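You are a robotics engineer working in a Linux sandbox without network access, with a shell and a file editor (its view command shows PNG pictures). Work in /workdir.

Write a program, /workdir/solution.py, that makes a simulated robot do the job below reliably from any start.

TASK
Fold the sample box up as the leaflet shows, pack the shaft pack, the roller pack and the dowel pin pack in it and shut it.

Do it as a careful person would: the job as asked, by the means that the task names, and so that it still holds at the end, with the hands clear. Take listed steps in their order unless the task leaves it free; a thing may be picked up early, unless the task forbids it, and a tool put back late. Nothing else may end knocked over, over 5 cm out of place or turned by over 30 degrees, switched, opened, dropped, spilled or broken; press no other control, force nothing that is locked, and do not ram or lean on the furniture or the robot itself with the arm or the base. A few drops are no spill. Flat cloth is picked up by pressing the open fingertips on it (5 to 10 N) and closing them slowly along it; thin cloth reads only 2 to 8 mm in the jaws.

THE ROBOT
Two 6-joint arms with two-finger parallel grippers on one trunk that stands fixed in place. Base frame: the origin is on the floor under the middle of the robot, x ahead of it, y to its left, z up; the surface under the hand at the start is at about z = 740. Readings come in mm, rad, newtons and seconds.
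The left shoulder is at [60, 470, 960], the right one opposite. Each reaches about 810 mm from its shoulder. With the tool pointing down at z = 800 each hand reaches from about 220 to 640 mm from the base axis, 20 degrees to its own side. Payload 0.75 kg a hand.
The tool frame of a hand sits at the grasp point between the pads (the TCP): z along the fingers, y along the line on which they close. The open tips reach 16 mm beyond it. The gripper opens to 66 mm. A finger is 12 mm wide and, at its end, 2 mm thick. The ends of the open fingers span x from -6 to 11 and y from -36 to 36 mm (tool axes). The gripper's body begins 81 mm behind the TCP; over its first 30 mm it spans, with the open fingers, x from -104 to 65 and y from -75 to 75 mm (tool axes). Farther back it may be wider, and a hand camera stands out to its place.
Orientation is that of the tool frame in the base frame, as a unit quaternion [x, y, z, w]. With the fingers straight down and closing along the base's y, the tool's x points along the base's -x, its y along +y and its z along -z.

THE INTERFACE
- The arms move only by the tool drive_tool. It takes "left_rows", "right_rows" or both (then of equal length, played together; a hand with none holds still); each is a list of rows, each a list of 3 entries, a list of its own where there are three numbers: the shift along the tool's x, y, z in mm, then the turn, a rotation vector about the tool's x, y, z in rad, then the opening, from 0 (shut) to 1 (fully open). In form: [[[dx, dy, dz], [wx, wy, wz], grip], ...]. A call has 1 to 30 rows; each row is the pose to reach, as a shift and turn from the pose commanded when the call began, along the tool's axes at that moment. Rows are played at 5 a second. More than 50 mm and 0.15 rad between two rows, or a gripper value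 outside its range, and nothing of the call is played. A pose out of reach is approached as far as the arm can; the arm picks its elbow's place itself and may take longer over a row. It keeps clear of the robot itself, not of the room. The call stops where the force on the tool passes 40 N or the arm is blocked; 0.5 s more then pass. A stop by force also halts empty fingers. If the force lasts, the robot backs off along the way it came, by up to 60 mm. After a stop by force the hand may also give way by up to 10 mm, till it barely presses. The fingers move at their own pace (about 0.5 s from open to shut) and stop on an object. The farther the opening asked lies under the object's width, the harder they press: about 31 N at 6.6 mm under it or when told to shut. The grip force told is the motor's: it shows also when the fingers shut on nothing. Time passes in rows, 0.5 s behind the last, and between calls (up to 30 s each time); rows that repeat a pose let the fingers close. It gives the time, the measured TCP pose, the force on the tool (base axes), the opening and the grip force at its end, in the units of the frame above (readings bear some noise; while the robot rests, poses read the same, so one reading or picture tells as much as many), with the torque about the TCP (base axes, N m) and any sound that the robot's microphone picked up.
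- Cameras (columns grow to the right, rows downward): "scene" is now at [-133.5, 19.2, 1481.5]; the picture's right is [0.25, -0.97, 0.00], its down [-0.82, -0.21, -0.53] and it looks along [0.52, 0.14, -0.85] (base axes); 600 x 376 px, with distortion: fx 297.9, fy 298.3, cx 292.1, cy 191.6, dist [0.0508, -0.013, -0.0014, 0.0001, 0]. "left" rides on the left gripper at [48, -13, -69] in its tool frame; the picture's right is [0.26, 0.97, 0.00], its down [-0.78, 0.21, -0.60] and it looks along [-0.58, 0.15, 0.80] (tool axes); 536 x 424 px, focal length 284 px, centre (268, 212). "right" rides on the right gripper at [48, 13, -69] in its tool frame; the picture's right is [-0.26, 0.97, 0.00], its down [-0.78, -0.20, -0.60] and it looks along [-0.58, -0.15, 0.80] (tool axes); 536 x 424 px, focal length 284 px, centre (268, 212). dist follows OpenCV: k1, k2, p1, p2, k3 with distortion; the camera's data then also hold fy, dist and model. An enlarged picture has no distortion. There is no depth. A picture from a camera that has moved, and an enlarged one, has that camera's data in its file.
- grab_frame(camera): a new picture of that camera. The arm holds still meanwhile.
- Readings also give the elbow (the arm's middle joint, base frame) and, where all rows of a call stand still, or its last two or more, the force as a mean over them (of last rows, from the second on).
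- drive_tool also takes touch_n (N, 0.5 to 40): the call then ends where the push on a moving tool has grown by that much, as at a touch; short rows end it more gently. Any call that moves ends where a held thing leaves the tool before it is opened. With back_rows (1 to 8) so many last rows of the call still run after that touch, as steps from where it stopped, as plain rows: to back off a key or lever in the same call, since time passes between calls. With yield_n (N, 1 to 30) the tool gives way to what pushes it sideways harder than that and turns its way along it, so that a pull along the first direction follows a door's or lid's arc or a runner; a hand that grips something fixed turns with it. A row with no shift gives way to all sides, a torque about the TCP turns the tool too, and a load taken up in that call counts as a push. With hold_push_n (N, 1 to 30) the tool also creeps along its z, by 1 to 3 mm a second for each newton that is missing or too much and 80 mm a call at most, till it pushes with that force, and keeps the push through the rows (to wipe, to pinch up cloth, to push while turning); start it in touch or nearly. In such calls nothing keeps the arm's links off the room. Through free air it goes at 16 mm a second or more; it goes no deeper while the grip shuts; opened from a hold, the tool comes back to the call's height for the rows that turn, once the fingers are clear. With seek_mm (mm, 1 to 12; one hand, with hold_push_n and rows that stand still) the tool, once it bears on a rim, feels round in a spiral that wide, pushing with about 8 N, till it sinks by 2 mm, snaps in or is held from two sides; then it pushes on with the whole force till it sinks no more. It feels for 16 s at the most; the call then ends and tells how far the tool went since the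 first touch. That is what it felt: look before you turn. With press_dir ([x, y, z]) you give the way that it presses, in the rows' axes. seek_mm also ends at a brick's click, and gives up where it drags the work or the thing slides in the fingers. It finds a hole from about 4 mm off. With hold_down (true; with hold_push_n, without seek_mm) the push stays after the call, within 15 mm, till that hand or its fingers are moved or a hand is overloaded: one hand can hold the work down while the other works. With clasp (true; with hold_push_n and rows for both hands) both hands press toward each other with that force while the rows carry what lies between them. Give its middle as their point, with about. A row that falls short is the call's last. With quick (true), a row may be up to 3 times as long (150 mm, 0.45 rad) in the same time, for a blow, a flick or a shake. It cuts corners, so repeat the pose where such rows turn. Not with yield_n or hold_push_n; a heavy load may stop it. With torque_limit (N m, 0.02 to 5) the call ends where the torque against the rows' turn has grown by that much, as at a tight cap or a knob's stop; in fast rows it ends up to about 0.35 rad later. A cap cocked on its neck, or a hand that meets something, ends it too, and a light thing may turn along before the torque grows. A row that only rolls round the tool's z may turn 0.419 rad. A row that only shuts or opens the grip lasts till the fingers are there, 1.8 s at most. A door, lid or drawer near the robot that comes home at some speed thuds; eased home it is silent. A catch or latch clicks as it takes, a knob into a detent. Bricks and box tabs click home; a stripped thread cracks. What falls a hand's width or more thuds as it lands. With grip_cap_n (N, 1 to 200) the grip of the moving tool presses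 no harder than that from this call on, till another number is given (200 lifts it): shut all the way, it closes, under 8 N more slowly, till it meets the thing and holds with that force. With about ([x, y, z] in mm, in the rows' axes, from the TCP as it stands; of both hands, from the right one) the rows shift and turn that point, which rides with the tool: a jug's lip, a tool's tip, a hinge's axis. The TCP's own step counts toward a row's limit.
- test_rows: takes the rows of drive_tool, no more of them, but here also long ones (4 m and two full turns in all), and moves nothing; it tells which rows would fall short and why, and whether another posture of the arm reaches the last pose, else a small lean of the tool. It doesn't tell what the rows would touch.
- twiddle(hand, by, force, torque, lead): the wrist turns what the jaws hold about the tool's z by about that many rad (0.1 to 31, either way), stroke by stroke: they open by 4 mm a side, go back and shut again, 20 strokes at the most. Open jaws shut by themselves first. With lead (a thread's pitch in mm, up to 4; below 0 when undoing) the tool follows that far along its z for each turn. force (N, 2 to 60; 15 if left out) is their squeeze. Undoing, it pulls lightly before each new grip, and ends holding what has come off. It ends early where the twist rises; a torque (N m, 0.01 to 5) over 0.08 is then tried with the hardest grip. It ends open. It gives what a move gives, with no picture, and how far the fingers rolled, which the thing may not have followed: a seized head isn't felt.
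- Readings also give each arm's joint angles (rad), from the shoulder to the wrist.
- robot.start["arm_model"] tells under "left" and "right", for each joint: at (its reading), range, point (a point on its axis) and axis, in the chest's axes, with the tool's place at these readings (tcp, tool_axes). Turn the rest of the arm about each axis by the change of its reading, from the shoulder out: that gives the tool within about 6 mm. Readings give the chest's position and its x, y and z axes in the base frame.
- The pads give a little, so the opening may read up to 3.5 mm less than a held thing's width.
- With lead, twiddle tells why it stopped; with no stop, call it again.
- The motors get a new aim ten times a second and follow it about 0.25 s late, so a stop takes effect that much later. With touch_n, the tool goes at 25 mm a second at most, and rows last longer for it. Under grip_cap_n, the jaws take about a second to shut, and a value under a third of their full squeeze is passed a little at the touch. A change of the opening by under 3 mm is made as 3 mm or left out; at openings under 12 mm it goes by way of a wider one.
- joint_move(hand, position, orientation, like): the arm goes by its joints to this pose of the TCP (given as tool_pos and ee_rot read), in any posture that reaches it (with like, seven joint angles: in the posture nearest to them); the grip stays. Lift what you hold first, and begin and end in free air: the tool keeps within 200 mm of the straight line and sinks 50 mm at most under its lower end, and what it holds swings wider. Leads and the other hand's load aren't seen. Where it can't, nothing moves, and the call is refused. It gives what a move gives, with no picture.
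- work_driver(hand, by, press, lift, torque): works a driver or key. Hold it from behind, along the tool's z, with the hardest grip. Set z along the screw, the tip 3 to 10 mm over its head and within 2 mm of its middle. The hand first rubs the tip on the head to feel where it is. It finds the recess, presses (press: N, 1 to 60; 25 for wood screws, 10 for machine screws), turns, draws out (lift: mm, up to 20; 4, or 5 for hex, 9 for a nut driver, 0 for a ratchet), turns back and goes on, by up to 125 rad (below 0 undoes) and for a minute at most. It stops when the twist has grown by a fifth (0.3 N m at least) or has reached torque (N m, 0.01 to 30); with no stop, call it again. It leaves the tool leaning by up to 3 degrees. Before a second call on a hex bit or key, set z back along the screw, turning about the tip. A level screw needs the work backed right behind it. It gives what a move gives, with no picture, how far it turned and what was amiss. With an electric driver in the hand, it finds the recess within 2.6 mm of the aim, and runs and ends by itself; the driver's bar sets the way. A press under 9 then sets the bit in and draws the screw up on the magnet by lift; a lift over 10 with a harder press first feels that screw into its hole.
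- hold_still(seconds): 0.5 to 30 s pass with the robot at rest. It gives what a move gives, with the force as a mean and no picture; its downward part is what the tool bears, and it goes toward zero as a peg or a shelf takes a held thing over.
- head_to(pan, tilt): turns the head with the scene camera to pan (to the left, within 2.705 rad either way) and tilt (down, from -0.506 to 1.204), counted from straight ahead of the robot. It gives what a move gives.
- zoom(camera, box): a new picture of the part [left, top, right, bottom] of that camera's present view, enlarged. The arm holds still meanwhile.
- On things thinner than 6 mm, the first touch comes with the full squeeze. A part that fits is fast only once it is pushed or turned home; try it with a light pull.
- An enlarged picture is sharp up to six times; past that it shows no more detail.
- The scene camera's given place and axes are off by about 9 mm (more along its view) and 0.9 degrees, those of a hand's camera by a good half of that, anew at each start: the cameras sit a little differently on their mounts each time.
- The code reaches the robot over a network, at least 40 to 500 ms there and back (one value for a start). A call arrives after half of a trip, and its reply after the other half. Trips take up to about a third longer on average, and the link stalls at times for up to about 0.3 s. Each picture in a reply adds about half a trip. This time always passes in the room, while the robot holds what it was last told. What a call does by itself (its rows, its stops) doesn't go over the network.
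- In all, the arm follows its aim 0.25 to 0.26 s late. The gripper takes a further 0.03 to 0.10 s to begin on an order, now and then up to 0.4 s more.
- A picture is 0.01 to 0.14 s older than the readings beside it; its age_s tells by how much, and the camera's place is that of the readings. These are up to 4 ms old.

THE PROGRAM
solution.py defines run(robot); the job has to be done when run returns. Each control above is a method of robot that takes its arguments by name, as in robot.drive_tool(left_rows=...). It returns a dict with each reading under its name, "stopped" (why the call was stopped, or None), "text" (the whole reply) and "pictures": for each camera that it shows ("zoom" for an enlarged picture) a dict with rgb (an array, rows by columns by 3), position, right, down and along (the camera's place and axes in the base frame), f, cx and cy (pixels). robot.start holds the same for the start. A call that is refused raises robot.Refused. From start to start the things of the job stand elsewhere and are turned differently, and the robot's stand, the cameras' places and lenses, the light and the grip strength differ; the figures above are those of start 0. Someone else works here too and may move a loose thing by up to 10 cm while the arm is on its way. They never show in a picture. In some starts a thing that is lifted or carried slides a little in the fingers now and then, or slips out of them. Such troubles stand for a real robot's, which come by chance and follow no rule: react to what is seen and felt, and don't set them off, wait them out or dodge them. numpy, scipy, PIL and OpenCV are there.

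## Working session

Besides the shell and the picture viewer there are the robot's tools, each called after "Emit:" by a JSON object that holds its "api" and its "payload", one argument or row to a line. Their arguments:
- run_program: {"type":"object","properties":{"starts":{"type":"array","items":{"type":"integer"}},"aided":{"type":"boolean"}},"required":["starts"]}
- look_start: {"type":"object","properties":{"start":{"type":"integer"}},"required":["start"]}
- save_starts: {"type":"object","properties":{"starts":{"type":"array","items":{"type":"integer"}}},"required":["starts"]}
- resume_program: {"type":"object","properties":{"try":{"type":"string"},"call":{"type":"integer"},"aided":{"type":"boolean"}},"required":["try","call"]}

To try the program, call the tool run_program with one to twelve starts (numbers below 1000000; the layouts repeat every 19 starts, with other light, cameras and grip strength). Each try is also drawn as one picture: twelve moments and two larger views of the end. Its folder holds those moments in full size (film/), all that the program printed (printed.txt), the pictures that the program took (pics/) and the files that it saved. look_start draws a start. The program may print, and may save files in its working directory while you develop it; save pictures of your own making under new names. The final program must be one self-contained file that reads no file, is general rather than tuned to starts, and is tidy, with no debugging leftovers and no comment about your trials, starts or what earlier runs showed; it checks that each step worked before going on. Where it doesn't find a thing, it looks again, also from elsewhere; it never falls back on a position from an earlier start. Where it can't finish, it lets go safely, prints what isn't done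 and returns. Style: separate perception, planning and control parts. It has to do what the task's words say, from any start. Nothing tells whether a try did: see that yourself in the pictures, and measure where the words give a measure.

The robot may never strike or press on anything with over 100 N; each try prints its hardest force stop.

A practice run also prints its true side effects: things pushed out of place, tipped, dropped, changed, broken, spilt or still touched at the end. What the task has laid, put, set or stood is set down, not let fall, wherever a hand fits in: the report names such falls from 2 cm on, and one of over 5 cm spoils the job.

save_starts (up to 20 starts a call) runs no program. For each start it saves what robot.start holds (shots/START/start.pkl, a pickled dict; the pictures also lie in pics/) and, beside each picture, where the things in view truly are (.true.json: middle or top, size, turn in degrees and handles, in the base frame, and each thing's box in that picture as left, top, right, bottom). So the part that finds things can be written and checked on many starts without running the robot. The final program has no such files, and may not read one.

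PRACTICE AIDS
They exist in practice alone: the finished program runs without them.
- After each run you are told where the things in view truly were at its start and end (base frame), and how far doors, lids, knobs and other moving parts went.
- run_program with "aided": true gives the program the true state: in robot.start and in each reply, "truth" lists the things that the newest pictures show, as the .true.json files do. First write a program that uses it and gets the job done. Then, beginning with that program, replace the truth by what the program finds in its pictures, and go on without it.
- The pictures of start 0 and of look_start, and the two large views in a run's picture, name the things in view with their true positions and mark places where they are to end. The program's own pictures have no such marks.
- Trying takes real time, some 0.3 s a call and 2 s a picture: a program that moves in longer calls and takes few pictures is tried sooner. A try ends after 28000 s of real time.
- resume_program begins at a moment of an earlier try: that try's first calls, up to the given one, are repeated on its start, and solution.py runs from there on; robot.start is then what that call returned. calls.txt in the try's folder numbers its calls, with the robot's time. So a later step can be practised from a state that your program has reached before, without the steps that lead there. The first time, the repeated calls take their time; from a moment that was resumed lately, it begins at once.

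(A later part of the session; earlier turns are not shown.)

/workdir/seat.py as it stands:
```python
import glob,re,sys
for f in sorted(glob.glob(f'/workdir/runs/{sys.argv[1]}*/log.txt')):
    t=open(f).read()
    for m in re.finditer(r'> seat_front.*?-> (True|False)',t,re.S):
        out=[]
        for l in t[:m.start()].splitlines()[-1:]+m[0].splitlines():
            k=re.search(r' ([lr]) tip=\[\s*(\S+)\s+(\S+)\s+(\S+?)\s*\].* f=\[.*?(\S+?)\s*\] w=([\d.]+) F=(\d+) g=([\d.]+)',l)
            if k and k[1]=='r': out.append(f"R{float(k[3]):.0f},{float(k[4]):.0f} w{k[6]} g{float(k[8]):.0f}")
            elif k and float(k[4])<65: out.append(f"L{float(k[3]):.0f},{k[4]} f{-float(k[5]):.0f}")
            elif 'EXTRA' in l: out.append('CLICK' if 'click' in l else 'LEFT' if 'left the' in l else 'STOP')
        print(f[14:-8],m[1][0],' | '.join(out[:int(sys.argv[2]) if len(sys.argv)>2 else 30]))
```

Emit:
{"api": "run_program", "payload": {
  "starts": [32,43,46,47,48,49,50,52,53,54,55,56],
  "aided": true
}}

```text
start 32: the program ran to its end; ended at 949 s after 636 calls; force stops 5, the hardest at 42 N; side effects: none; picture: runs/062_start32/film.png
truly, at the start (base frame, mm): sample box middle [348.0, 208.0, 741.0], turned -8.0 degrees; shaft pack middle [524.0, -1.0, 752.0], turned 161.0 degrees; sample box inside top [348.0, 210.0, 743.0], turned -8.0 degrees; roller pack middle [302.0, -178.0, 754.0], turned -113.0 degrees; dowel pin pack middle [271.0, -68.0, 750.0], turned -140.0 degrees; sample box right back ear middle [485.0, 298.0, 741.0], turned to 0.0 degrees (shut 90.0, open 0.0); sample box back wall middle [363.0, 315.0, 741.0], turned to -0.0 degrees (shut 90.0, open 0.0); sample box right side middle [470.0, 192.0, 741.0],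 turned to 0.0 degrees (shut 90.0, open 0.0); sample box right lid wing middle [488.0, 406.0, 741.0], turned to 0.0 degrees (shut 90.0, open 0.0); sample box lid middle [376.0, 417.0, 741.0], turned to 0.0 degrees (shut 90.0, open 0.0); sample box inner wall middle [326.0, 42.0, 741.0], turned to -0.0 degrees (shut 90.0, open 0.0); sample box wall top middle [330.0, 71.0, 741.0], turned to -0.0 degrees (shut 90.0, open 0.0); sample box left back ear middle [241.0, 331.0, 741.0], turned to 0.0 degrees (shut 90.0, open 0.0); sample box right front ear middle [456.0, 85.0, 741.0], turned to -0.0 degrees (shut 90.0, open 0.0); sample box front wall middle [334.0, 101.0, 741.0], turned to -0.0 degrees (shut 90.0, open 0.0); leaflet middle [673.0, 358.0, 873.0], turned -85.0 degrees
truly, at the end (base frame, mm): sample box middle [397.0, -77.0, 741.0], turned -2.0 degrees
truly, parts that move: sample box right back ear turns from 90 (shut) to 0 (open) degrees: 0 at the start, -73.4 to 162.7 on the way, 90 at the end; sample box back wall turns from 90 (shut) to 0 (open) degrees: -0 at the start, -0.2 to 90.5 on the way, 90.3 at the end; sample box right side turns from 90 (shut) to 0 (open) degrees: 0 at the start, 0 to 160.8 on the way, 89.5 at the end; sample box right lid wing turns from 90 (shut) to 0 (open) degrees: 0 at the start, 0 to 172 on the way, 92.9 at the end; sample box lid turns from 90 (shut) to 0 (open) degrees: 0 at the start, -1.9 to 92.2 on the way, 92.2 at the end; sample box inner wall turns from 90 (shut) to 0 (open) degrees: -0 at the start, -0 to 154.7 on the way, 102.4 at the end; sample box wall top turns from 90 (shut) to 0 (open) degrees: -0 at the start, -0.3 to 79.7 on the way, 76.6 at the end; sample box left back ear turns from 90 (shut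) to 0 (open) degrees: 0 at the start, -70.8 to 159.8 on the way, 90 at the end

start 43: the program ran to its end; ended at 1002 s after 661 calls; force stops 3, the hardest at 48 N; side effects: none; picture: runs/062_start43/film.png
truly, at the start (base frame, mm): sample box middle [344.0, 237.0, 741.0], turned 10.0 degrees; shaft pack middle [411.0, -79.0, 752.0], turned -54.0 degrees; sample box inside top [343.0, 239.0, 743.0], turned 10.0 degrees; roller pack middle [259.0, -85.0, 754.0], turned -133.0 degrees; dowel pin pack middle [251.0, -273.0, 750.0], turned -162.0 degrees; leaflet middle [606.0, 296.0, 873.0], turned -83.0 degrees; sample box right side middle [465.0, 258.0, 741.0], turned to 0.0 degrees (shut 90.0, open 0.0); sample box right back ear middle [447.0, 364.0, 741.0], turned to 0.0 degrees (shut 90.0, open 0.0); sample box back wall middle [325.0, 344.0, 741.0], turned to -0.0 degrees (shut 90.0, open 0.0); sample box right front ear middle [483.0, 152.0, 741.0], turned to -0.0 degrees (shut 90.0, open 0.0); sample box front wall middle [362.0, 130.0, 741.0], turned to -0.0 degrees (shut 90.0, open 0.0); sample box wall top middle [367.0, 101.0, 741.0], turned to -0.0 degrees (shut 90.0, open 0.0); sample box right lid wing middle [418.0, 467.0, 741.0], turned to 0.0 degrees (shut 90.0, open 0.0); sample box inner wall middle [372.0, 72.0, 741.0], turned to -0.0 degrees (shut 90.0, open 0.0); sample box lid middle [308.0, 445.0, 741.0], turned to 0.0 degrees (shut 90.0, open 0.0); sample box left side middle [222.0, 216.0, 741.0], turned to 0.0 degrees (shut 90.0, open 0.0)
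truly, at the end (base frame, mm): sample box middle [388.0, -71.0, 741.0], turned -3.0 degrees
truly, parts that move: sample box right side turns from 90 (shut) to 0 (open) degrees: 0 at the start, 0 to 160.2 on the way, 89.5 at the end; sample box right back ear turns from 90 (shut) to 0 (open) degrees: 0 at the start, -72.3 to 161.2 on the way, 90 at the end; sample box back wall turns from 90 (shut) to 0 (open) degrees: -0 at the start, -1 to 90.5 on the way, 87.6 at the end; sample box right front ear turns from 90 (shut) to 0 (open) degrees: -0 at the start, -75.1 to 158.8 on the way, 89.6 at the end; sample box front wall turns from 90 (shut) to 0 (open) degrees: -0 at the start, -0.1 to 90.5 on the way, 89.7 at the end; sample box wall top turns from 90 (shut) to 0 (open) degrees: -0 at the start, -0.3 to 80.5 on the way, 75 at the end; sample box right lid wing turns from 90 (shut) to 0 (open) degrees: 0 at the start, 0 to 168.5 on the way, 89.3 at the end; sample box inner wall turns from 90 (shut) to 0 (open) degrees: -0 at the start, -0 to 154.8 on the way, 104 at the end

start 46: the program ran to its end; ended at 1014 s after 670 calls; force stops 6, the hardest at 44 N; side effects: none; picture: runs/062_start46/film.png
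truly, at the start (base frame, mm): sample box middle [452.0, 286.0, 741.0], turned 2.0 degrees; shaft pack middle [360.0, 72.0, 752.0], turned 2.0 degrees; sample box inside top [452.0, 288.0, 743.0], turned 2.0 degrees; roller pack middle [487.0, -61.0, 754.0], turned -93.0 degrees; dowel pin pack middle [596.0, -116.0, 750.0], turned -76.0 degrees; sample box back wall middle [449.0, 394.0, 741.0], turned to -0.0 degrees (shut 90.0, open 0.0); sample box left side middle [329.0, 282.0, 741.0], turned to 0.0 degrees (shut 90.0, open 0.0); sample box left back ear middle [326.0, 390.0, 741.0], turned to 0.0 degrees (shut 90.0, open 0.0); sample box right side middle [575.0, 290.0, 741.0], turned to 0.0 degrees (shut 90.0, open 0.0); sample box right back ear middle [572.0, 397.0, 741.0], turned to 0.0 degrees (shut 90.0, open 0.0); sample box front wall middle [455.0, 178.0, 741.0], turned to -0.0 degrees (shut 90.0, open 0.0); sample box lid middle [446.0, 497.0, 741.0], turned to 0.0 degrees (shut 90.0, open 0.0); sample box wall top middle [456.0, 148.0, 741.0], turned to -0.0 degrees (shut 90.0, open 0.0); sample box left front ear middle [332.0, 175.0, 741.0], turned to -0.0 degrees (shut 90.0, open 0.0); sample box left lid wing middle [333.0, 497.0, 741.0], turned to 0.0 degrees (shut 90.0, open 0.0); sample box right front ear middle [578.0, 182.0, 741.0], turned to -0.0 degrees (shut 90.0, open 0.0)
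truly, at the end (base frame, mm): sample box middle [402.0, -88.0, 741.0], turned 2.0 degrees; shaft pack middle [402.0, -43.0, 755.0], turned 2.0 degrees; dowel pin pack middle [434.0, -98.0, 753.0], turned -88.0 degrees
truly, parts that move: sample box back wall turns from 90 (shut) to 0 (open) degrees: -0 at the start, -1 to 90.5 on the way, 87.6 at the end; sample box left side turns from 90 (shut) to 0 (open) degrees: 0 at the start, 0 to 160.9 on the way, 89.5 at the end; sample box left back ear turns from 90 (shut) to 0 (open) degrees: 0 at the start, -71.9 to 160.2 on the way, 89.5 at the end; sample box right side turns from 90 (shut) to 0 (open) degrees: 0 at the start, 0 to 160.5 on the way, 89.5 at the end; sample box right back ear turns from 90 (shut) to 0 (open) degrees: 0 at the start, -73.9 to 160.1 on the way, 89.5 at the end; sample box front wall turns from 90 (shut) to 0 (open) degrees: -0 at the start, -0.1 to 90.5 on the way, 89.6 at the end; sample box lid turns from 90 (shut) to 0 (open) degrees: 0 at the start, -1.8 to 92 on the way, 91.7 at the end; sample box wall top turns from 90 (shut) to 0 (open) degrees: -0 at the start, -0.3 to 80.5 on the way, 78.8 at the end

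start 47: the program ran to its end; ended at 909 s after 602 calls; force stops 4, the hardest at 44 N; side effects: none; picture: runs/062_start47/film.png
truly, at the start (base frame, mm): sample box middle [449.0, 279.0, 741.0], turned 33.0 degrees; shaft pack middle [280.0, -40.0, 752.0], turned 128.0 degrees; sample box inside top [449.0, 280.0, 743.0], turned 33.0 degrees; roller pack middle [406.0, -105.0, 754.0], turned 97.0 degrees; dowel pin pack middle [515.0, -56.0, 750.0], turned -139.0 degrees; sample box back wall middle [390.0, 369.0, 741.0], turned to -0.0 degrees (shut 90.0, open 0.0); sample box left back ear middle [288.0, 301.0, 741.0], turned to 0.0 degrees (shut 90.0, open 0.0); sample box left side middle [346.0, 211.0, 741.0], turned to 0.0 degrees (shut 90.0, open 0.0); sample box lid middle [334.0, 455.0, 741.0], turned to 0.0 degrees (shut 90.0, open 0.0); sample box left lid wing middle [238.0, 397.0, 741.0], turned to 0.0 degrees (shut 90.0, open 0.0); sample box right back ear middle [494.0, 436.0, 741.0], turned to 0.0 degrees (shut 90.0, open 0.0); sample box right side middle [553.0, 346.0, 741.0], turned to 0.0 degrees (shut 90.0, open 0.0); sample box front wall middle [509.0, 188.0, 741.0], turned to -0.0 degrees (shut 90.0, open 0.0); sample box left front ear middle [405.0, 121.0, 741.0], turned to -0.0 degrees (shut 90.0, open 0.0); sample box right lid wing middle [426.0, 520.0, 741.0], turned to 0.0 degrees (shut 90.0, open 0.0); sample box wall top middle [525.0, 163.0, 741.0], turned to -0.0 degrees (shut 90.0, open 0.0)
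truly, at the end (base frame, mm): sample box middle [362.0, -47.0, 741.0], turned 4.0 degrees; shaft pack middle [360.0, -1.0, 755.0], turned 4.0 degrees
truly, parts that move: sample box back wall turns from 90 (shut) to 0 (open) degrees: -0 at the start, -0.2 to 90.5 on the way, 87.7 at the end; sample box left back ear turns from 90 (shut) to 0 (open) degrees: 0 at the start, -41.3 to 159.5 on the way, 90.8 at the end; sample box left side turns from 90 (shut) to 0 (open) degrees: 0 at the start, 0 to 151.6 on the way, 89.5 at the end; sample box lid turns from 90 (shut) to 0 (open) degrees: 0 at the start, -1.9 to 93.4 on the way, 93.4 at the end; sample box left lid wing turns from 90 (shut) to 0 (open) degrees: 0 at the start, 0 to 167.8 on the way, 92.7 at the end; sample box right back ear turns from 90 (shut) to 0 (open) degrees: 0 at the start, -72.3 to 159.8 on the way, 90.8 at the end; sample box right side turns from 90 (shut) to 0 (open) degrees: 0 at the start, 0 to 160.7 on the way, 89.5 at the end; sample box front wall turns from 90 (shut) to 0 (open) degrees: -0 at the start, -0.1 to 90.5 on the way, 89.5 at the end

start 48: the program ran to its end; ended at 810 s after 526 calls; force stops 4, the hardest at 41 N; side effects: none; picture: runs/062_start48/film.png
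truly, at the start (base frame, mm): sample box middle [347.0, 102.0, 741.0], turned -10.0 degrees; shaft pack middle [576.0, -216.0, 752.0], turned 97.0 degrees; sample box inside top [348.0, 104.0, 743.0], turned -10.0 degrees; roller pack middle [481.0, -209.0, 754.0], turned 160.0 degrees; dowel pin pack middle [258.0, -245.0, 750.0], turned -124.0 degrees; sample box front wall middle [328.0, -4.0, 741.0], turned to -0.0 degrees (shut 90.0, open 0.0); sample box wall top middle [323.0, -34.0, 741.0], turned to -0.0 degrees (shut 90.0, open 0.0); sample box left side middle [226.0, 124.0, 741.0], turned to 0.0 degrees (shut 90.0, open 0.0); sample box back wall middle [366.0, 209.0, 741.0], turned to -0.0 degrees (shut 90.0, open 0.0); sample box right side middle [469.0, 81.0, 741.0], turned to 0.0 degrees (shut 90.0, open 0.0); sample box inner wall middle [318.0, -63.0, 741.0], turned to -0.0 degrees (shut 90.0, open 0.0); sample box left front ear middle [207.0, 18.0, 741.0], turned to -0.0 degrees (shut 90.0, open 0.0); sample box right front ear middle [450.0, -25.0, 741.0], turned to -0.0 degrees (shut 90.0, open 0.0); sample box left back ear middle [245.0, 229.0, 741.0], turned to 0.0 degrees (shut 90.0, open 0.0); sample box right back ear middle [487.0, 187.0, 741.0], turned to 0.0 degrees (shut 90.0, open 0.0); sample box lid middle [384.0, 310.0, 741.0], turned to 0.0 degrees (shut 90.0, open 0.0)
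truly, at the end (base frame, mm): sample box middle [445.0, -96.0, 741.0], turned 9.0 degrees; sample box inside top [444.0, -94.0, 743.0], turned 9.0 degrees; dowel pin pack middle [476.0, -104.0, 753.0], turned -80.0 degrees
truly, parts that move: sample box front wall turns from 90 (shut) to 0 (open) degrees: -0 at the start, -0.1 to 90.6 on the way, 89.6 at the end; sample box wall top turns from 90 (shut) to 0 (open) degrees: -0 at the start, -0.3 to 80.5 on the way, 77.2 at the end; sample box left side turns from 90 (shut) to 0 (open) degrees: 0 at the start, 0 to 160.2 on the way, 89.5 at the end; sample box back wall turns from 90 (shut) to 0 (open) degrees: -0 at the start, -0.1 to 90.5 on the way, 89.9 at the end; sample box right side turns from 90 (shut) to 0 (open) degrees: 0 at the start, 0 to 160.1 on the way, 89.5 at the end; sample box inner wall turns from 90 (shut) to 0 (open) degrees: -0 at the start, -0 to 154.7 on the way, 101.8 at the end; sample box left front ear turns from 90 (shut) to 0 (open) degrees: -0 at the start, -75.4 to 159.4 on the way, 89.6 at the end; sample box right front ear turns from 90 (shut) to 0 (open) degrees: -0 at the start, -74.9 to 159.7 on the way, 89.6 at the end

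start 49: the program ran to its end; ended at 877 s after 535 calls; force stops 4, the hardest at 43 N; side effects: none; picture: runs/062_start49/film.png
truly, at the start (base frame, mm): sample box middle [406.0, 254.0, 741.0], turned 14.0 degrees; shaft pack middle [493.0, -35.0, 752.0], turned 7.0 degrees; sample box inside top [406.0, 256.0, 743.0], turned 14.0 degrees; roller pack middle [362.0, -108.0, 754.0], turned 89.0 degrees; dowel pin pack middle [549.0, -201.0, 750.0], turned 108.0 degrees; sample box left front ear middle [313.0, 120.0, 741.0], turned to -0.0 degrees (shut 90.0, open 0.0); sample box left side middle [287.0, 225.0, 741.0], turned to 0.0 degrees (shut 90.0, open 0.0); sample box inner wall middle [447.0, 92.0, 741.0], turned to -0.0 degrees (shut 90.0, open 0.0); sample box front wall middle [432.0, 149.0, 741.0], turned to -0.0 degrees (shut 90.0, open 0.0); sample box wall top middle [440.0, 120.0, 741.0], turned to -0.0 degrees (shut 90.0, open 0.0); sample box left back ear middle [261.0, 329.0, 741.0], turned to 0.0 degrees (shut 90.0, open 0.0); sample box back wall middle [380.0, 359.0, 741.0], turned to -0.0 degrees (shut 90.0, open 0.0); sample box right front ear middle [552.0, 179.0, 741.0], turned to -0.0 degrees (shut 90.0, open 0.0); sample box right side middle [526.0, 284.0, 741.0], turned to 0.0 degrees (shut 90.0, open 0.0); sample box left lid wing middle [246.0, 435.0, 741.0], turned to 0.0 degrees (shut 90.0, open 0.0); sample box right back ear middle [500.0, 388.0, 741.0], turned to 0.0 degrees (shut 90.0, open 0.0)
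truly, at the end (base frame, mm): sample box middle [371.0, -51.0, 741.0], turned 4.0 degrees
truly, parts that move: sample box left front ear turns from 90 (shut) to 0 (open) degrees: -0 at the start, -76.3 to 160.5 on the way, 89.6 at the end; sample box left side turns from 90 (shut) to 0 (open) degrees: 0 at the start, 0 to 159.8 on the way, 89.5 at the end; sample box inner wall turns from 90 (shut) to 0 (open) degrees: -0 at the start, -0 to 154.8 on the way, 103.1 at the end; sample box front wall turns from 90 (shut) to 0 (open) degrees: -0 at the start, -0.1 to 90.6 on the way, 89.7 at the end; sample box wall top turns from 90 (shut) to 0 (open) degrees: -0 at the start, -0.3 to 79.4 on the way, 75.9 at the end; sample box left back ear turns from 90 (shut) to 0 (open) degrees: 0 at the start, -72.9 to 161.3 on the way, 90 at the end; sample box back wall turns from 90 (shut) to 0 (open) degrees: -0 at the start, -0 to 90.5 on the way, 87.6 at the end; sample box right front ear turns from 90 (shut) to 0 (open) degrees: -0 at the start, -74.8 to 160.9 on the way, 89.6 at the end

start 50: the program ran to its end; ended at 1070 s after 656 calls; force stops 2, the hardest at 40 N; side effects: none; picture: runs/062_start50/film.png
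truly, at the start (base frame, mm): sample box middle [347.0, 155.0, 741.0], turned -19.0 degrees; shaft pack middle [289.0, -106.0, 752.0], turned 24.0 degrees; sample box inside top [348.0, 157.0, 743.0], turned -19.0 degrees; roller pack middle [338.0, -238.0, 754.0], turned 174.0 degrees; dowel pin pack middle [514.0, -202.0, 750.0], turned 32.0 degrees; sample box front wall middle [313.0, 53.0, 741.0], turned to -0.0 degrees (shut 90.0, open 0.0); sample box left side middle [231.0, 194.0, 741.0], turned to 0.0 degrees (shut 90.0, open 0.0); sample box wall top middle [303.0, 24.0, 741.0], turned to -0.0 degrees (shut 90.0, open 0.0); sample box back wall middle [382.0, 258.0, 741.0], turned to -0.0 degrees (shut 90.0, open 0.0); sample box inner wall middle [294.0, -4.0, 741.0], turned to -0.0 degrees (shut 90.0, open 0.0); sample box right side middle [464.0, 116.0, 741.0], turned to 0.0 degrees (shut 90.0, open 0.0); sample box right front ear middle [430.0, 14.0, 741.0], turned to -0.0 degrees (shut 90.0, open 0.0); sample box left back ear middle [265.0, 296.0, 741.0], turned to 0.0 degrees (shut 90.0, open 0.0); sample box right back ear middle [498.0, 218.0, 741.0], turned to 0.0 degrees (shut 90.0, open 0.0); sample box lid middle [415.0, 355.0, 741.0], turned to 0.0 degrees (shut 90.0, open 0.0); sample box left lid wing middle [309.0, 394.0, 741.0], turned to 0.0 degrees (shut 90.0, open 0.0)
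truly, at the end (base frame, mm): sample box middle [406.0, -81.0, 741.0], turned -1.0 degrees; shaft pack middle [407.0, -35.0, 755.0], turned -1.0 degrees
truly, parts that move: sample box front wall turns from 90 (shut) to 0 (open) degrees: -0 at the start, -0.1 to 90.6 on the way, 89.7 at the end; sample box left side turns from 90 (shut) to 0 (open) degrees: 0 at the start, 0 to 160.8 on the way, 89.5 at the end; sample box wall top turns from 90 (shut) to 0 (open) degrees: -0 at the start, -0.2 to 79.4 on the way, 75.3 at the end; sample box back wall turns from 90 (shut) to 0 (open) degrees: -0 at the start, -0.1 to 90.5 on the way, 87.6 at the end; sample box inner wall turns from 90 (shut) to 0 (open) degrees: -0 at the start, -0 to 154.8 on the way, 103.6 at the end; sample box right side turns from 90 (shut) to 0 (open) degrees: 0 at the start, 0 to 159.8 on the way, 89.5 at the end; sample box right front ear turns from 90 (shut) to 0 (open) degrees: -0 at the start, -73.5 to 159.6 on the way, 89.6 at the end; sample box left back ear turns from 90 (shut) to 0 (open) degrees: 0 at the start, -74.2 to 161.4 on the way, 89.5 at the end

start 52: the program ran to its end; ended at 913 s after 575 calls; force stops 6, the hardest at 41 N; side effects: none; picture: runs/062_start52/film.png
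truly, at the start (base frame, mm): sample box middle [381.0, 134.0, 741.0], turned 1.0 degrees; shaft pack middle [302.0, -165.0, 752.0], turned -91.0 degrees; sample box inside top [381.0, 136.0, 743.0], turned 1.0 degrees; roller pack middle [577.0, -126.0, 754.0], turned -45.0 degrees; dowel pin pack middle [434.0, -125.0, 750.0], turned -151.0 degrees; sample box inner wall middle [383.0, -33.0, 741.0], turned to -0.0 degrees (shut 90.0, open 0.0); sample box wall top middle [382.0, -4.0, 741.0], turned to -0.0 degrees (shut 90.0, open 0.0); sample box left side middle [258.0, 133.0, 741.0], turned to 0.0 degrees (shut 90.0, open 0.0); sample box front wall middle [382.0, 26.0, 741.0], turned to -0.0 degrees (shut 90.0, open 0.0); sample box left front ear middle [259.0, 26.0, 741.0], turned to -0.0 degrees (shut 90.0, open 0.0); sample box back wall middle [380.0, 243.0, 741.0], turned to -0.0 degrees (shut 90.0, open 0.0); sample box left back ear middle [257.0, 241.0, 741.0], turned to 0.0 degrees (shut 90.0, open 0.0); sample box right side middle [504.0, 136.0, 741.0], turned to 0.0 degrees (shut 90.0, open 0.0); sample box right front ear middle [505.0, 28.0, 741.0], turned to -0.0 degrees (shut 90.0, open 0.0); sample box right back ear middle [503.0, 243.0, 741.0], turned to 0.0 degrees (shut 90.0, open 0.0); sample box lid middle [379.0, 346.0, 741.0], turned to 0.0 degrees (shut 90.0, open 0.0)
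truly, at the end (base frame, mm): sample box middle [412.0, -83.0, 741.0], turned 0.0 degrees; shaft pack middle [410.0, -38.0, 755.0], turned 180.0 degrees; sample box inside top [412.0, -82.0, 743.0], turned 0.0 degrees
truly, parts that move: sample box inner wall turns from 90 (shut) to 0 (open) degrees: -0 at the start, -0 to 154.9 on the way, 102.2 at the end; sample box wall top turns from 90 (shut) to 0 (open) degrees: -0 at the start, -0.3 to 80.2 on the way, 76.8 at the end; sample box left side turns from 90 (shut) to 0 (open) degrees: 0 at the start, 0 to 159.4 on the way, 89.5 at the end; sample box front wall turns from 90 (shut) to 0 (open) degrees: -0 at the start, -0.1 to 90.6 on the way, 89.6 at the end; sample box left front ear turns from 90 (shut) to 0 (open) degrees: -0 at the start, -75.3 to 159.2 on the way, 89.6 at the end; sample box back wall turns from 90 (shut) to 0 (open) degrees: -0 at the start, -0.1 to 90.5 on the way, 87.7 at the end; sample box left back ear turns from 90 (shut) to 0 (open) degrees: 0 at the start, -71.1 to 161.4 on the way, 89.5 at the end; sample box right side turns from 90 (shut) to 0 (open) degrees: 0 at the start, 0 to 160.3 on the way, 89.5 at the end

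start 53: the program ran to its end; ended at 883 s after 559 calls; force stops 6, the hardest at 42 N; side effects: none; picture: runs/062_start53/film.png
truly, at the start (base frame, mm): sample box middle [407.0, 132.0, 741.0], turned 33.0 degrees; shaft pack middle [382.0, -106.0, 752.0], turned -26.0 degrees; sample box inside top [406.0, 133.0, 743.0], turned 33.0 degrees; roller pack middle [418.0, -284.0, 754.0], turned 133.0 degrees; dowel pin pack middle [551.0, -136.0, 750.0], turned -80.0 degrees; sample box left side middle [304.0, 64.0, 741.0], turned to 0.0 degrees (shut 90.0, open 0.0); sample box left back ear middle [246.0, 155.0, 741.0], turned to 0.0 degrees (shut 90.0, open 0.0); sample box left front ear middle [363.0, -26.0, 741.0], turned to -0.0 degrees (shut 90.0, open 0.0); sample box back wall middle [348.0, 222.0, 741.0], turned to -0.0 degrees (shut 90.0, open 0.0); sample box front wall middle [466.0, 41.0, 741.0], turned to -0.0 degrees (shut 90.0, open 0.0); sample box wall top middle [483.0, 16.0, 741.0], turned to -0.0 degrees (shut 90.0, open 0.0); sample box inner wall middle [499.0, -9.0, 741.0], turned to -0.0 degrees (shut 90.0, open 0.0); sample box right side middle [511.0, 199.0, 741.0], turned to 0.0 degrees (shut 90.0, open 0.0); sample box left lid wing middle [196.0, 250.0, 741.0], turned to 0.0 degrees (shut 90.0, open 0.0); sample box lid middle [292.0, 309.0, 741.0], turned to 0.0 degrees (shut 90.0, open 0.0); sample box right back ear middle [452.0, 289.0, 741.0], turned to 0.0 degrees (shut 90.0, open 0.0)
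truly, at the end (base frame, mm): sample box middle [369.0, -50.0, 741.0], turned 4.0 degrees
truly, parts that move: sample box left side turns from 90 (shut) to 0 (open) degrees: 0 at the start, 0 to 151.8 on the way, 89.5 at the end; sample box left back ear turns from 90 (shut) to 0 (open) degrees: 0 at the start, -42.2 to 160.4 on the way, 90 at the end; sample box left front ear turns from 90 (shut) to 0 (open) degrees: -0 at the start, -42.3 to 163.2 on the way, 89.6 at the end; sample box back wall turns from 90 (shut) to 0 (open) degrees: -0 at the start, -0.6 to 90.5 on the way, 87.6 at the end; sample box front wall turns from 90 (shut) to 0 (open) degrees: -0 at the start, -0.1 to 90.5 on the way, 89.6 at the end; sample box wall top turns from 90 (shut) to 0 (open) degrees: -0 at the start, -0.3 to 80.7 on the way, 78.2 at the end; sample box inner wall turns from 90 (shut) to 0 (open) degrees: -0 at the start, -0 to 154.8 on the way, 100.8 at the end; sample box right side turns from 90 (shut) to 0 (open) degrees: 0 at the start, 0 to 160.3 on the way, 89.5 at the end

start 54: the program ran to its end; ended at 1120 s after 731 calls; force stops 4, the hardest at 43 N; side effects: none; picture: runs/062_start54/film.png
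truly, at the start (base frame, mm): sample box middle [407.0, 305.0, 741.0], turned -22.0 degrees; shaft pack middle [502.0, -29.0, 752.0], turned 148.0 degrees; sample box inside top [408.0, 306.0, 743.0], turned -22.0 degrees; roller pack middle [329.0, -159.0, 754.0], turned 69.0 degrees; dowel pin pack middle [286.0, -16.0, 750.0], turned -122.0 degrees; sample box left side middle [293.0, 351.0, 741.0], turned to 0.0 degrees (shut 90.0, open 0.0); sample box left back ear middle [334.0, 451.0, 741.0], turned to 0.0 degrees (shut 90.0, open 0.0); sample box back wall middle [448.0, 405.0, 741.0], turned to -0.0 degrees (shut 90.0, open 0.0); sample box left front ear middle [253.0, 252.0, 741.0], turned to -0.0 degrees (shut 90.0, open 0.0); sample box front wall middle [366.0, 204.0, 741.0], turned to -0.0 degrees (shut 90.0, open 0.0); sample box left lid wing middle [384.0, 546.0, 741.0], turned to 0.0 degrees (shut 90.0, open 0.0); sample box lid middle [487.0, 500.0, 741.0], turned to 0.0 degrees (shut 90.0, open 0.0); sample box wall top middle [355.0, 177.0, 741.0], turned to -0.0 degrees (shut 90.0, open 0.0); sample box right side middle [521.0, 258.0, 741.0], turned to 0.0 degrees (shut 90.0, open 0.0); sample box right back ear middle [562.0, 358.0, 741.0], turned to 0.0 degrees (shut 90.0, open 0.0); sample box inner wall middle [344.0, 150.0, 741.0], turned to -0.0 degrees (shut 90.0, open 0.0)
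truly, at the end (base frame, mm): sample box middle [440.0, -124.0, 741.0], turned 8.0 degrees; roller pack middle [407.0, -144.0, 757.0], turned 98.0 degrees
truly, parts that move: sample box left side turns from 90 (shut) to 0 (open) degrees: 0 at the start, 0 to 160.8 on the way, 89.5 at the end; sample box left back ear turns from 90 (shut) to 0 (open) degrees: 0 at the start, -71.4 to 162.4 on the way, 89.8 at the end; sample box back wall turns from 90 (shut) to 0 (open) degrees: -0 at the start, -1.1 to 90.5 on the way, 90.3 at the end; sample box left front ear turns from 90 (shut) to 0 (open) degrees: -0 at the start, -76.9 to 163.6 on the way, 89.6 at the end; sample box front wall turns from 90 (shut) to 0 (open) degrees: -0 at the start, -0.1 to 90.5 on the way, 89.6 at the end; sample box left lid wing turns from 90 (shut) to 0 (open) degrees: 0 at the start, 0 to 171.9 on the way, 95.4 at the end; sample box lid turns from 90 (shut) to 0 (open) degrees: 0 at the start, -2 to 92.2 on the way, 92.2 at the end; sample box wall top turns from 90 (shut) to 0 (open) degrees: -0 at the start, -0.3 to 79.5 on the way, 77.3 at the end

start 55: the program ran to its end; ended at 1740 s after 1115 calls; force stops 11, the hardest at 43 N; side effects: none; picture: runs/062_start55/film.png
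truly, at the start (base frame, mm): sample box middle [293.0, 161.0, 741.0], turned -2.0 degrees; shaft pack middle [357.0, -91.0, 752.0], turned -2.0 degrees; sample box inside top [293.0, 163.0, 743.0], turned -2.0 degrees; roller pack middle [471.0, -175.0, 754.0], turned -77.0 degrees; dowel pin pack middle [371.0, -287.0, 750.0], turned 67.0 degrees; sample box front wall middle [290.0, 53.0, 741.0], turned to -0.0 degrees (shut 90.0, open 0.0); sample box right side middle [416.0, 158.0, 741.0], turned to 0.0 degrees (shut 90.0, open 0.0); sample box wall top middle [289.0, 23.0, 741.0], turned to -0.0 degrees (shut 90.0, open 0.0); sample box inner wall middle [288.0, -6.0, 741.0], turned to -0.0 degrees (shut 90.0, open 0.0); sample box right front ear middle [413.0, 50.0, 741.0], turned to -0.0 degrees (shut 90.0, open 0.0); sample box back wall middle [296.0, 270.0, 741.0], turned to -0.0 degrees (shut 90.0, open 0.0); sample box right back ear middle [419.0, 265.0, 741.0], turned to 0.0 degrees (shut 90.0, open 0.0); sample box lid middle [299.0, 372.0, 741.0], turned to 0.0 degrees (shut 90.0, open 0.0); sample box right lid wing middle [411.0, 373.0, 741.0], turned to 0.0 degrees (shut 90.0, open 0.0); sample box left lid wing middle [186.0, 379.0, 741.0], turned to 0.0 degrees (shut 90.0, open 0.0)
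truly, at the end (base frame, mm): sample box middle [374.0, -52.0, 741.0], turned 2.0 degrees
truly, parts that move: sample box front wall turns from 90 (shut) to 0 (open) degrees: -0 at the start, -0.1 to 90.5 on the way, 89.6 at the end; sample box right side turns from 90 (shut) to 0 (open) degrees: 0 at the start, 0 to 160.1 on the way, 89.5 at the end; sample box wall top turns from 90 (shut) to 0 (open) degrees: -0 at the start, -0.3 to 80.5 on the way, 79.3 at the end; sample box inner wall turns from 90 (shut) to 0 (open) degrees: -0 at the start, -0 to 154.8 on the way, 99.8 at the end; sample box right front ear turns from 90 (shut) to 0 (open) degrees: -0 at the start, -74.7 to 160.4 on the way, 89.6 at the end; sample box back wall turns from 90 (shut) to 0 (open) degrees: -0 at the start, -1.3 to 90.5 on the way, 90.3 at the end; sample box right back ear turns from 90 (shut) to 0 (open) degrees: 0 at the start, -72.9 to 159.3 on the way, 89.8 at the end; sample box lid turns from 90 (shut) to 0 (open) degrees: 0 at the start, -1.9 to 92.2 on the way, 92.2 at the end

start 56: the program ran to its end; ended at 1171 s after 677 calls; force stops 0; side effects: none; picture: runs/062_start56/film.png
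truly, at the start (base frame, mm): sample box middle [320.0, 309.0, 741.0], turned 11.0 degrees; shaft pack middle [296.0, 48.0, 752.0], turned 21.0 degrees; sample box inside top [319.0, 311.0, 743.0], turned 11.0 degrees; roller pack middle [370.0, -101.0, 754.0], turned -104.0 degrees; dowel pin pack middle [457.0, 37.0, 750.0], turned 105.0 degrees; sample box inner wall middle [350.0, 144.0, 741.0], turned to -0.0 degrees (shut 90.0, open 0.0); sample box wall top middle [345.0, 173.0, 741.0], turned to -0.0 degrees (shut 90.0, open 0.0); sample box left front ear middle [218.0, 181.0, 741.0], turned to -0.0 degrees (shut 90.0, open 0.0); sample box front wall middle [340.0, 203.0, 741.0], turned to -0.0 degrees (shut 90.0, open 0.0); sample box right back ear middle [421.0, 437.0, 741.0], turned to 0.0 degrees (shut 90.0, open 0.0); sample box back wall middle [300.0, 415.0, 741.0], turned to -0.0 degrees (shut 90.0, open 0.0); sample box right front ear middle [460.0, 226.0, 741.0], turned to -0.0 degrees (shut 90.0, open 0.0); sample box right side middle [441.0, 332.0, 741.0], turned to 0.0 degrees (shut 90.0, open 0.0); sample box right lid wing middle [391.0, 541.0, 741.0], turned to 0.0 degrees (shut 90.0, open 0.0); sample box left side middle [199.0, 286.0, 741.0], turned to 0.0 degrees (shut 90.0, open 0.0); sample box lid middle [281.0, 517.0, 741.0], turned to 0.0 degrees (shut 90.0, open 0.0)
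truly, at the end (base frame, mm): sample box middle [389.0, -82.0, 741.0], turned -1.0 degrees; shaft pack middle [391.0, -37.0, 755.0], turned -1.0 degrees; dowel pin pack middle [420.0, -96.0, 753.0], turned 89.0 degrees; new wheel middle [480.0, -800.0, 756.0], turned -78.0 degrees
truly, parts that move: sample box inner wall turns from 90 (shut) to 0 (open) degrees: -0 at the start, -0.1 to 154.8 on the way, 102 at the end; sample box wall top turns from 90 (shut) to 0 (open) degrees: -0 at the start, -0.3 to 80.4 on the way, 77.1 at the end; sample box left front ear turns from 90 (shut) to 0 (open) degrees: -0 at the start, -32.9 to 163.4 on the way, 89.6 at the end; sample box front wall turns from 90 (shut) to 0 (open) degrees: -0 at the start, -0.1 to 91.5 on the way, 89.6 at the end; sample box right back ear turns from 90 (shut) to 0 (open) degrees: 0 at the start, -71.9 to 163.3 on the way, 90 at the end; sample box back wall turns from 90 (shut) to 0 (open) degrees: -0 at the start, -0.3 to 90.5 on the way, 90.3 at the end; sample box right front ear turns from 90 (shut) to 0 (open) degrees: -0 at the start, -74.4 to 162.9 on the way, 89.6 at the end; sample box right side turns from 90 (shut) to 0 (open) degrees: 0 at the start, 0 to 159.9 on the way, 89.5 at the end
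```

```bash
cd /workdir; ./sm 062 2>&1 | cut -c1-220 | head -120
```

```text
## start3: 
```

```bash
cd /workdir && for d in runs/062_*; do echo -n "$d "; grep -h '^END' $d/log.txt | cut -c1-220; done; python3 seat.py 062 | cut -c1-200 | head -70
```

```text
runs/062_start32 END 949.2 [397.0, -77.0, 741.0] -2.0 0 
runs/062_start43 END 1002.1 [388.0, -71.0, 741.0] -3.0 0 
runs/062_start46 END 1013.9 [402.0, -88.0, 741.0] 2.0 0 
runs/062_start47 END 909.3 [362.0, -47.0, 741.0] 4.0 0 
runs/062_start48 END 809.4 [445.0, -96.0, 741.0] 9.0 0 
runs/062_start49 END 876.6 [371.0, -51.0, 741.0] 4.0 0 
runs/062_start50 END 1069.4 [406.0, -81.0, 741.0] -1.0 0 
runs/062_start52 END 912.8 [412.0, -83.0, 741.0] 0.0 0 
runs/062_start53 END 882.4 [369.0, -50.0, 741.0] 4.0 0 
runs/062_start54 END 1119.6 [440.0, -124.0, 741.0] 8.0 0 
runs/062_start55 END 1739.7 [374.0, -52.0, 741.0] 2.0 0 
runs/062_start56 END 1170.4 [389.0, -82.0, 741.0] -1.0 0 
062_start32 T R-77,26 w8.8 g16 | R-78,25 w8.2 g15 | L-78,60.4 f5 | L-78,60.1 f13 | R-77,25 w13.6 g1 | R-77,25 w8.5 g19 | L-76,58.9 f21 | L-76,58.9 f25 | STOP | L-77,61.3 f31 | L-60,56.3 f32 | STOP | S
062_start43 T R-77,26 w9.6 g18 | R-78,26 w8.4 g16 | L-80,61.9 f7 | L-79,62. f17 | R-78,22 w13.6 g1 | R-78,22 w8.6 g14 | L-78,61.3 f22 | L-78,61.3 f27 | STOP | L-79,63.9 f-10 | STOP | L-78,61.4 f-6 | S
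062_start46 T R-77,24 w8.1 g23 | R-77,24 w8.1 g22 | STOP | L-78,57.7 f8 | L-77,57.7 f17 | R-75,24 w13.3 g0 | R-76,26 w9.1 g20 | L-76,57. f23 | STOP | L-76,59.1 f31 | L-70,59.1 f27 | STOP | STOP | R-78
062_start47 T R-78,24 w8.4 g18 | R-78,24 w8.4 g18 | L-79,60.4 f4 | L-79,60.4 f16 | R-76,27 w12.6 g0 | R-76,27 w10.2 g3 | L-78,59.7 f22 | L-77,59.7 f26 | STOP | L-77,62.2 f-10 | STOP | L-76,59.6 f-7 | 
062_start48 T R-76,27 w9.2 g20 | R-77,26 w8.3 g18 | L-78,58.8 f6 | L-78,58.8 f17 | R-77,24 w13.4 g0 | R-76,24 w10.4 g5 | L-77,58.4 f19 | L-77,58.3 f25 | STOP | L-77,61. f-10 | STOP | L-76,58.8 f-6 | S
062_start49 T R-78,24 w8.6 g20 | R-78,24 w8.3 g19 | L-79,57.3 f3 | L-79,57.3 f16 | R-79,22 w13.3 g0 | R-79,22 w9.4 g2 | L-77,55.8 f21 | CLICK | L-76,55.4 f25
062_start50 F R-77,24 w8.5 g16 | R-77,24 w8.5 g15 | L-79,62.1 f6 | L-79,61.6 f15 | R-77,23 w13.6 g0 | R-77,23 w9.2 g14 | L-78,60.8 f22 | STOP | L-78,63.2 f30 | L-68,62.6 f28 | R-76,23 w8.7 g12 | R-80,
062_start50 T R-80,19 w8.3 g16 | R-79,19 w8.5 g16 | L-81,61.9 f7 | L-81,61.1 f15 | R-79,18 w13.6 g0 | R-79,18 w8.7 g15 | CLICK | L-80,59.7 f22
062_start52 T R-77,25 w8.6 g21 | R-77,24 w8.3 g20 | L-77,58.3 f3 | L-77,58.2 f14 | R-78,22 w13.5 g0 | R-77,22 w9.9 g4 | L-76,57. f21 | STOP | L-76,60. f29 | L-67,58.8 f30 | STOP | STOP | R-73,70 w66.0
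062_start53 T R-76,29 w12.5 g17 | R-78,27 w8.4 g14 | L-78,58.4 f3 | L-78,58.1 f15 | R-77,26 w12.8 g0 | R-77,26 w11.0 g4 | L-77,57.9 f21 | L-77,57.9 f26 | STOP | L-77,59.5 f-9 | STOP | L-76,57.2 f-6 | 
062_start54 F R-77,26 w8.4 g18 | R-77,26 w8.4 g18 | L-77,58.7 f5 | L-77,58.6 f15 | R-77,23 w13.5 g0 | R-77,23 w10.3 g4 | L-76,57.8 f21 | L-75,57.7 f25 | STOP | L-76,60.5 f-10 | STOP | L-75,58.5 f30 | 
062_start54 T R-79,20 w8.1 g20 | R-79,20 w8.1 g20 | L-80,59.2 f3 | L-80,59.1 f13 | R-79,19 w13.5 g0 | R-79,19 w11.1 g2 | L-79,58.2 f19 | STOP | L-80,61.1 f28 | L-70,61.2 f30 | STOP | STOP | STOP | R-7
062_start55 F R-76,24 w11.8 g13 | R-78,23 w8.4 g11 | L-79,59.7 f4 | L-78,59.3 f17 | R-76,22 w12.5 g0 | R-77,23 w10.6 g2 | L-78,58.8 f21 | L-78,58.8 f25 | STOP | L-77,60.8 f29 | L-64,57.9 f31 | R-77,23
062_start55 F R-79,20 w8.4 g11 | R-79,20 w8.4 g11 | L-80,60.1 f5 | L-80,59.6 f16 | R-78,18 w13.3 g2 | R-78,18 w12.9 g2 | L-79,59.1 f21 | STOP | L-79,61.4 f28 | L-70,62.2 f31 | R-78,19 w8.4 g11 | R-80,
062_start55 F R-79,20 w8.4 g11 | R-79,19 w8.4 g13 | L-80,59.7 f6 | L-80,59.6 f17 | R-79,18 w12.5 g1 | R-79,18 w9.9 g8 | L-79,59.2 f21 | L-79,59.3 f25 | STOP | L-79,61.5 f30 | L-69,60.2 f33 | STOP | R-
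062_start55 F R-80,20 w8.4 g13 | R-80,20 w8.4 g13 | L-81,59.9 f7 | L-81,59.8 f16 | R-80,19 w12.5 g1 | R-80,19 w10.6 g1 | L-80,59.3 f20 | L-80,59.2 f25 | STOP | L-80,59.5 f31 | L-68,60.8 f34 | R-79,19 
062_start55 F R-79,20 w8.4 g12 | R-79,20 w8.4 g13 | L-80,59.8 f4 | L-80,59.6 f15 | R-78,20 w12.5 g0 | R-78,20 w11.4 g4 | L-78,59. f23 | STOP | L-77,61.6 f30 | L-67,59.7 f27 | R-77,22 w8.4 g12 | R-78,2
062_start55 F R-79,20 w8.4 g13 | R-79,20 w8.4 g15 | L-81,60. f8 | L-78,59.6 f16 | R-78,19 w12.9 g1 | R-78,18 w12.5 g3 | L-78,59.2 f23 | L-77,59.2 f25 | STOP | L-78,61.4 f-9 | STOP | L-76,59.3 f30 | L-
062_start55 F R-79,20 w8.4 g14 | R-79,19 w8.4 g14 | L-80,59.8 f6 | L-79,59.7 f16 | R-79,18 w13.7 g0 | R-79,18 w10.6 g3 | L-78,59.1 f23 | L-78,59.1 f26 | L-78,59.1 f28 | STOP | L-78,61.4 f30 | L-76,59.
062_start55 F R-79,19 w8.4 g12 | R-79,19 w8.4 g12 | L-80,59.9 f4 | L-80,59.6 f16 | R-79,18 w12.5 g1 | R-79,18 w9.9 g8 | L-79,59.4 f22 | L-79,59.4 f26 | STOP | L-79,61.6 f30 | L-75,60.3 f33 | L-52,39.2
062_start55 T R-79,19 w8.4 g11 | R-79,19 w8.4 g11 | L-80,59.8 f6 | L-79,59.3 f16 | R-79,16 w13.3 g2 | R-80,17 w8.7 g10 | L-78,58.9 f22 | L-78,58.7 f27 | STOP | L-78,60.6 f-7 | CLICK | L-77,58.1 f28
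062_start56 T R-75,31 w13.7 g17 | R-78,24 w8.3 g13 | L-79,60.4 f5 | L-79,60. f17 | R-78,20 w12.6 g1 | R-77,20 w9.7 g8 | L-78,59.6 f23 | L-78,59.6 f27 | L-77,59.5 f30 | CLICK | L-76,58. f33
```

```bash
cd /workdir && cat sm; cat seat.py; ./sm 62 2>&1 | cut -c1-260 | head -100
```

```text
#!/bin/bash
# sm RUN: summary of mishaps per start
for d in /workdir/runs/$(printf %03d $1)_start*; do echo "## ${d##*_}: $(grep '^> ' $d/log.txt | awk '{k=$2; if($2=="lift_edge"||$2=="push_over"||$2=="fold_ear")k=substr($2,1,1)"."$3; n[k]++} END{for(k in n) if(n[k]>1&&k!="hold") printf "%s:%d ",k,n[k]}')"
grep "NOFIT\|RESHAPED\|NOT THERE\|Trying again\|EXTRA\|Error\|Stopped\|-> False\|^END" $d/log.txt | grep -v "^    raise" | sed -E 's/ (side|ear[BF])[LR]=[-0-9~\/]+//g; s/ +/ /g; s/\(the readings.*//; s/; the commanded.*//; s/hand out of reach, approached as far as the arm can/OOR/; s/the force on the tool passed its limit/force/' | cut -c1-${W:-140} | tail -${2:-10}; grep "^== " $d/log.txt | tail -1; done
import glob,re,sys
for f in sorted(glob.glob(f'/workdir/runs/{sys.argv[1]}*/log.txt')):
    t=open(f).read()
    for m in re.finditer(r'> seat_front.*?-> (True|False)',t,re.S):
        out=[]
        for l in t[:m.start()].splitlines()[-1:]+m[0].splitlines():
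            k=re.search(r' ([lr]) tip=\[\s*(\S+)\s+(\S+)\s+(\S+?)\s*\].* f=\[.*?(\S+?)\s*\] w=([\d.]+) F=(\d+) g=([\d.]+)',l)
            if k and k[1]=='r': out.append(f"R{float(k[3]):.0f},{float(k[4]):.0f} w{k[6]} g{float(k[8]):.0f}")
            elif k and float(k[4])<65: out.append(f"L{float(k[3]):.0f},{k[4]} f{-float(k[5]):.0f}")
            elif 'EXTRA' in l: out.append('CLICK' if 'click' in l else 'LEFT' if 'left the' in l else 'STOP')
        print(f[14:-8],m[1][0],' | '.join(out[:int(sys.argv[2]) if len(sys.argv)>2 else 30]))
## start32: roll_front:3 drag:2 p.sideL:2 take_pack:6 withdraw:3 seat_front:3 p.sideR:2 lower_pack:6 
 EXTRA 339 [('left OOR', 'row 1 (row 1: the arm would meet the other arm; short by 17.0 mm and 0.035 rad)')]
 EXTRA 378 ['stopped in row 2 (left hand): force at 40 N 
 EXTRA 379 ['stopped in row 8 (left hand): force at 42 N 
 EXTRA 391 [('heard', 'click, click'), 'stopped in row 4 (left hand): force at 40 N 
 EXTRA 392 [('left OOR', 'row 2 (row 2: the arm would meet the other arm; short by 25.0 mm and 0.052 rad)')]
Trying again, since row 2 (row 2: the arm would meet the other arm; short by 25.0 mm and 0.052 rad).
 EXTRA 393 [('left OOR', 'row 1 (row 1: the arm would meet the other arm; short by 11.0 mm and 0.017 rad)')]
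 EXTRA 394 [('right OOR', 'row 1 (row 1: the arm would meet the other arm; short by 6.0 mm and 0.017 rad)')]
 RESHAPED {'front': (52, 90), 'top': (30, 79), 'inner': (82, 101)}
END 949.2 [397.0, -77.0, 741.0] -2.0 0 
== checkpoint shut call 636 t=949.2
## start43: l.wingL:2 carry:2 drag:5 p.sideL:2 l.sideR:4 take_pack:6 l.wingR:2 lower_pack:6 
 EXTRA 380 ['stopped in row 2 (left hand): force at 40 N 
 EXTRA 381 ['stopped in row 8 (left hand): force at 43 N 
 EXTRA 382 ['stopped in row 9 (left hand): force at 48 N 
 EXTRA 388 [('heard', 'click, click')]
END 1002.1 [388.0, -71.0, 741.0] -3.0 0 
== checkpoint shut call 661 t=1002.1
## start46: roll_front:3 drag:5 p.sideL:2 take_pack:6 withdraw:2 seat_front:3 lower_pack:6 
 EXTRA 364 ['stopped in row 3 (left hand): force at 40 N 
 EXTRA 366 [('left OOR', 'row 1 (row 1: the arm would meet the other arm; short by 7.0 mm and 0.017 rad)')]
 EXTRA 367 [('left OOR', 'row 1 (row 1: the arm would meet the other arm; short by 11.0 mm and 0.017 rad)')]
Trying again, since row 1 (row 1: the arm would meet the other arm; short by 11.0 mm and 0.017 rad).
 EXTRA 368 [('left OOR', 'row 1 (row 1: the arm would meet the other arm; short by 14.0 mm and 0.035 rad)')]
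 EXTRA 419 ['stopped in row 2 (left hand): force at 44 N 
 EXTRA 420 ['stopped in row 9 (left hand): force at 40 N 
 EXTRA 429 [('heard', 'click, click')]
 EXTRA 661 ['stopped in row 20 (right hand): the held thing left the tool
END 1013.9 [402.0, -88.0, 741.0] 2.0 0 
== checkpoint shut call 670 t=1013.9
## start47: drag:5 l.sideR:3 take_pack:6 l.wingR:2 p.sideR:2 lower_pack:6 
 EXTRA 220 ['stopped in row 26 (left hand): force at 40 N 
 EXTRA 353 ['stopped in row 2 (left hand): force at 40 N 
 EXTRA 354 ['stopped in row 8 (left hand): force at 44 N 
 EXTRA 355 ['stopped in row 8 (left hand): force at 40 N 
 EXTRA 362 [('heard', 'click, click')]
END 909.3 [362.0, -47.0, 741.0] 4.0 0 
== checkpoint shut call 602 t=909.3
## start48: drag:2 l.sideR:2 take_pack:6 lower_pack:6 
 EXTRA 178 ['stopped in row 26 (left hand): force at 40 N 
 EXTRA 292 ['stopped in row 2 (left hand): force at 41 N 
 EXTRA 293 ['stopped in row 8 (left hand): force at 40 N 
 EXTRA 294 ['stopped in row 9 (left hand): force at 40 N 
 EXTRA 303 [('heard', 'click, click')]
END 809.4 [445.0, -96.0, 741.0] 9.0 0 
== checkpoint shut call 526 t=809.4
## start49: drag:3 p.sideL:2 take_pack:6 lower_pack:6 
 EXTRA 159 ['stopped in row 26 (left hand): force at 40 N 
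 EXTRA 168 ['stopped in row 13 (left hand): force at 40 N 
 EXTRA 170 ['stopped in row 2 (left hand): force at 40 N 
 EXTRA 300 [('heard', 'click, click')]
 EXTRA 336 ['stopped in row 4 (left hand): force at 43 N 
END 876.6 [371.0, -51.0, 741.0] 4.0 0 
== checkpoint shut call 535 t=876.6
## start50: l.wingL:4 roll_front:2 drag:4 l.sideR:2 take_pack:6 seat_front:2 lower_pack:6 
 EXTRA 190 ['stopped in row 26 (left hand): force at 40 N 
 EXTRA 205 ['stopped in row 5 (left hand): the held thing left the tool
 EXTRA 332 ['stopped in row 4 (left hand): force at 40 N 
 -> False
 RESHAPED {'front': (52, 90), 'top': (30, 79), 'inner': (82, 101)}
 #361 t=591 fold_front:2183 scene NOFIT [410.1 10.6 1.9] err=[ 0.1 -20.4 -0.1] front=90~8/52 top=79~12/38 inner=101~12/79
 EXTRA 402 [('heard', 'click, click')]
END 1069.4 [406.0, -81.0, 741.0] -1.0 0 
== checkpoint shut call 656 t=1069.4
## start52: roll_front:2 drag:2 p.sideL:2 take_pack:6 seat_front:2 lower_pack:6 
 EXTRA 171 ['stopped in row 2 (left hand): force at 40 N 
 EXTRA 297 ['stopped in row 3 (left hand): force at 40 N 
 EXTRA 299 [('left OOR', 'row 3 (row 3: the arm would meet the other arm; short by 15.0 mm and 0.035 rad)')]
Trying again, since row 3 (row 3: the arm would meet the other arm; short by 15.0 mm and 0.035 rad).
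 EXTRA 300 [('left OOR', 'row 1 (row 1: the arm would meet the other arm; short by 18.0 mm and 0.035 rad)')]
 EXTRA 340 ['stopped in row 2 (left hand): force at 41 N 
 EXTRA 341 ['stopped in row 6 (left hand): force at 40 N 
 EXTRA 342 ['stopped in row 8 (left hand): force at 40 N 
 EXTRA 351 [('heard', 'click, click')]
END 912.8 [412.0, -83.0, 741.0] 0.0 0 
== checkpoint shut call 575 t=912.8
## start53: drag:3 take_pack:7 lower_pack:6 
 EXTRA 68 ['stopped in row 8 (right hand): the held thing left the tool
Trying again, since stopped in row 8 (right hand): the held thing left the tool
 EXTRA 195 ['stopped in row 26 (left hand): force at 40 N 
 EXTRA 272 ['stopped in row 2 (right hand): force at 42 N 
 EXTRA 323 ['stopped in row 2 (left hand): force at 40 N 
 EXTRA 324 ['stopped in row 7 (left hand): force at 40 N 
 EXTRA 325 ['stopped in row 9 (left hand): force at 41 N 
 EXTRA 332 [('heard', 'click, click')]
 EXTRA 369 ['stopped in row 4 (left hand): force at 40 N 
END 882.4 [369.0, -50.0, 741.0] 4.0 0 
== checkpoint shut call 559 t=882.4
## start54: roll_front:4 drag:6 p.sideL:2 l.sideR:2 take_pack:6 withdraw:2 seat_front:4 lower_pack:6 
 EXTRA 415 [('left OOR', 'row 1 (row 1: the arm would meet the other arm; short by 11.0 mm and 0.017 rad)')]
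Trying again, since row 1 (row 1: the arm would meet the other arm; short by 11.0 mm and 0.017 rad).
 EXTRA 416 [('left OOR', 'row 1 (row 1: the arm would meet the other arm; short by 19.0 mm and 0.035 rad)')]
 EXTRA 440 ['stopped in row 26 (right hand): the held thing left the tool
 EXTRA 458 ['stopped in row 3 (left hand): force at 43 N 
 EXTRA 460 [('left OOR', 'row 6 (row 6: the arm would meet the other arm; short by 9.0 mm and 0.017 rad)')]
Trying again, since row 6 (row 6: the arm would meet the other arm; short by 9.0 mm and 0.017 rad).
 EXTRA 461 [('left OOR', 'row 1 (row 1: the arm would meet the other arm; short by 24.0 mm and 0.052 rad)')]
 EXTRA 498 [('heard', 'click, click')]
END 1119.6 [440.0, -124.0, 741.0] 8.0 0 
```

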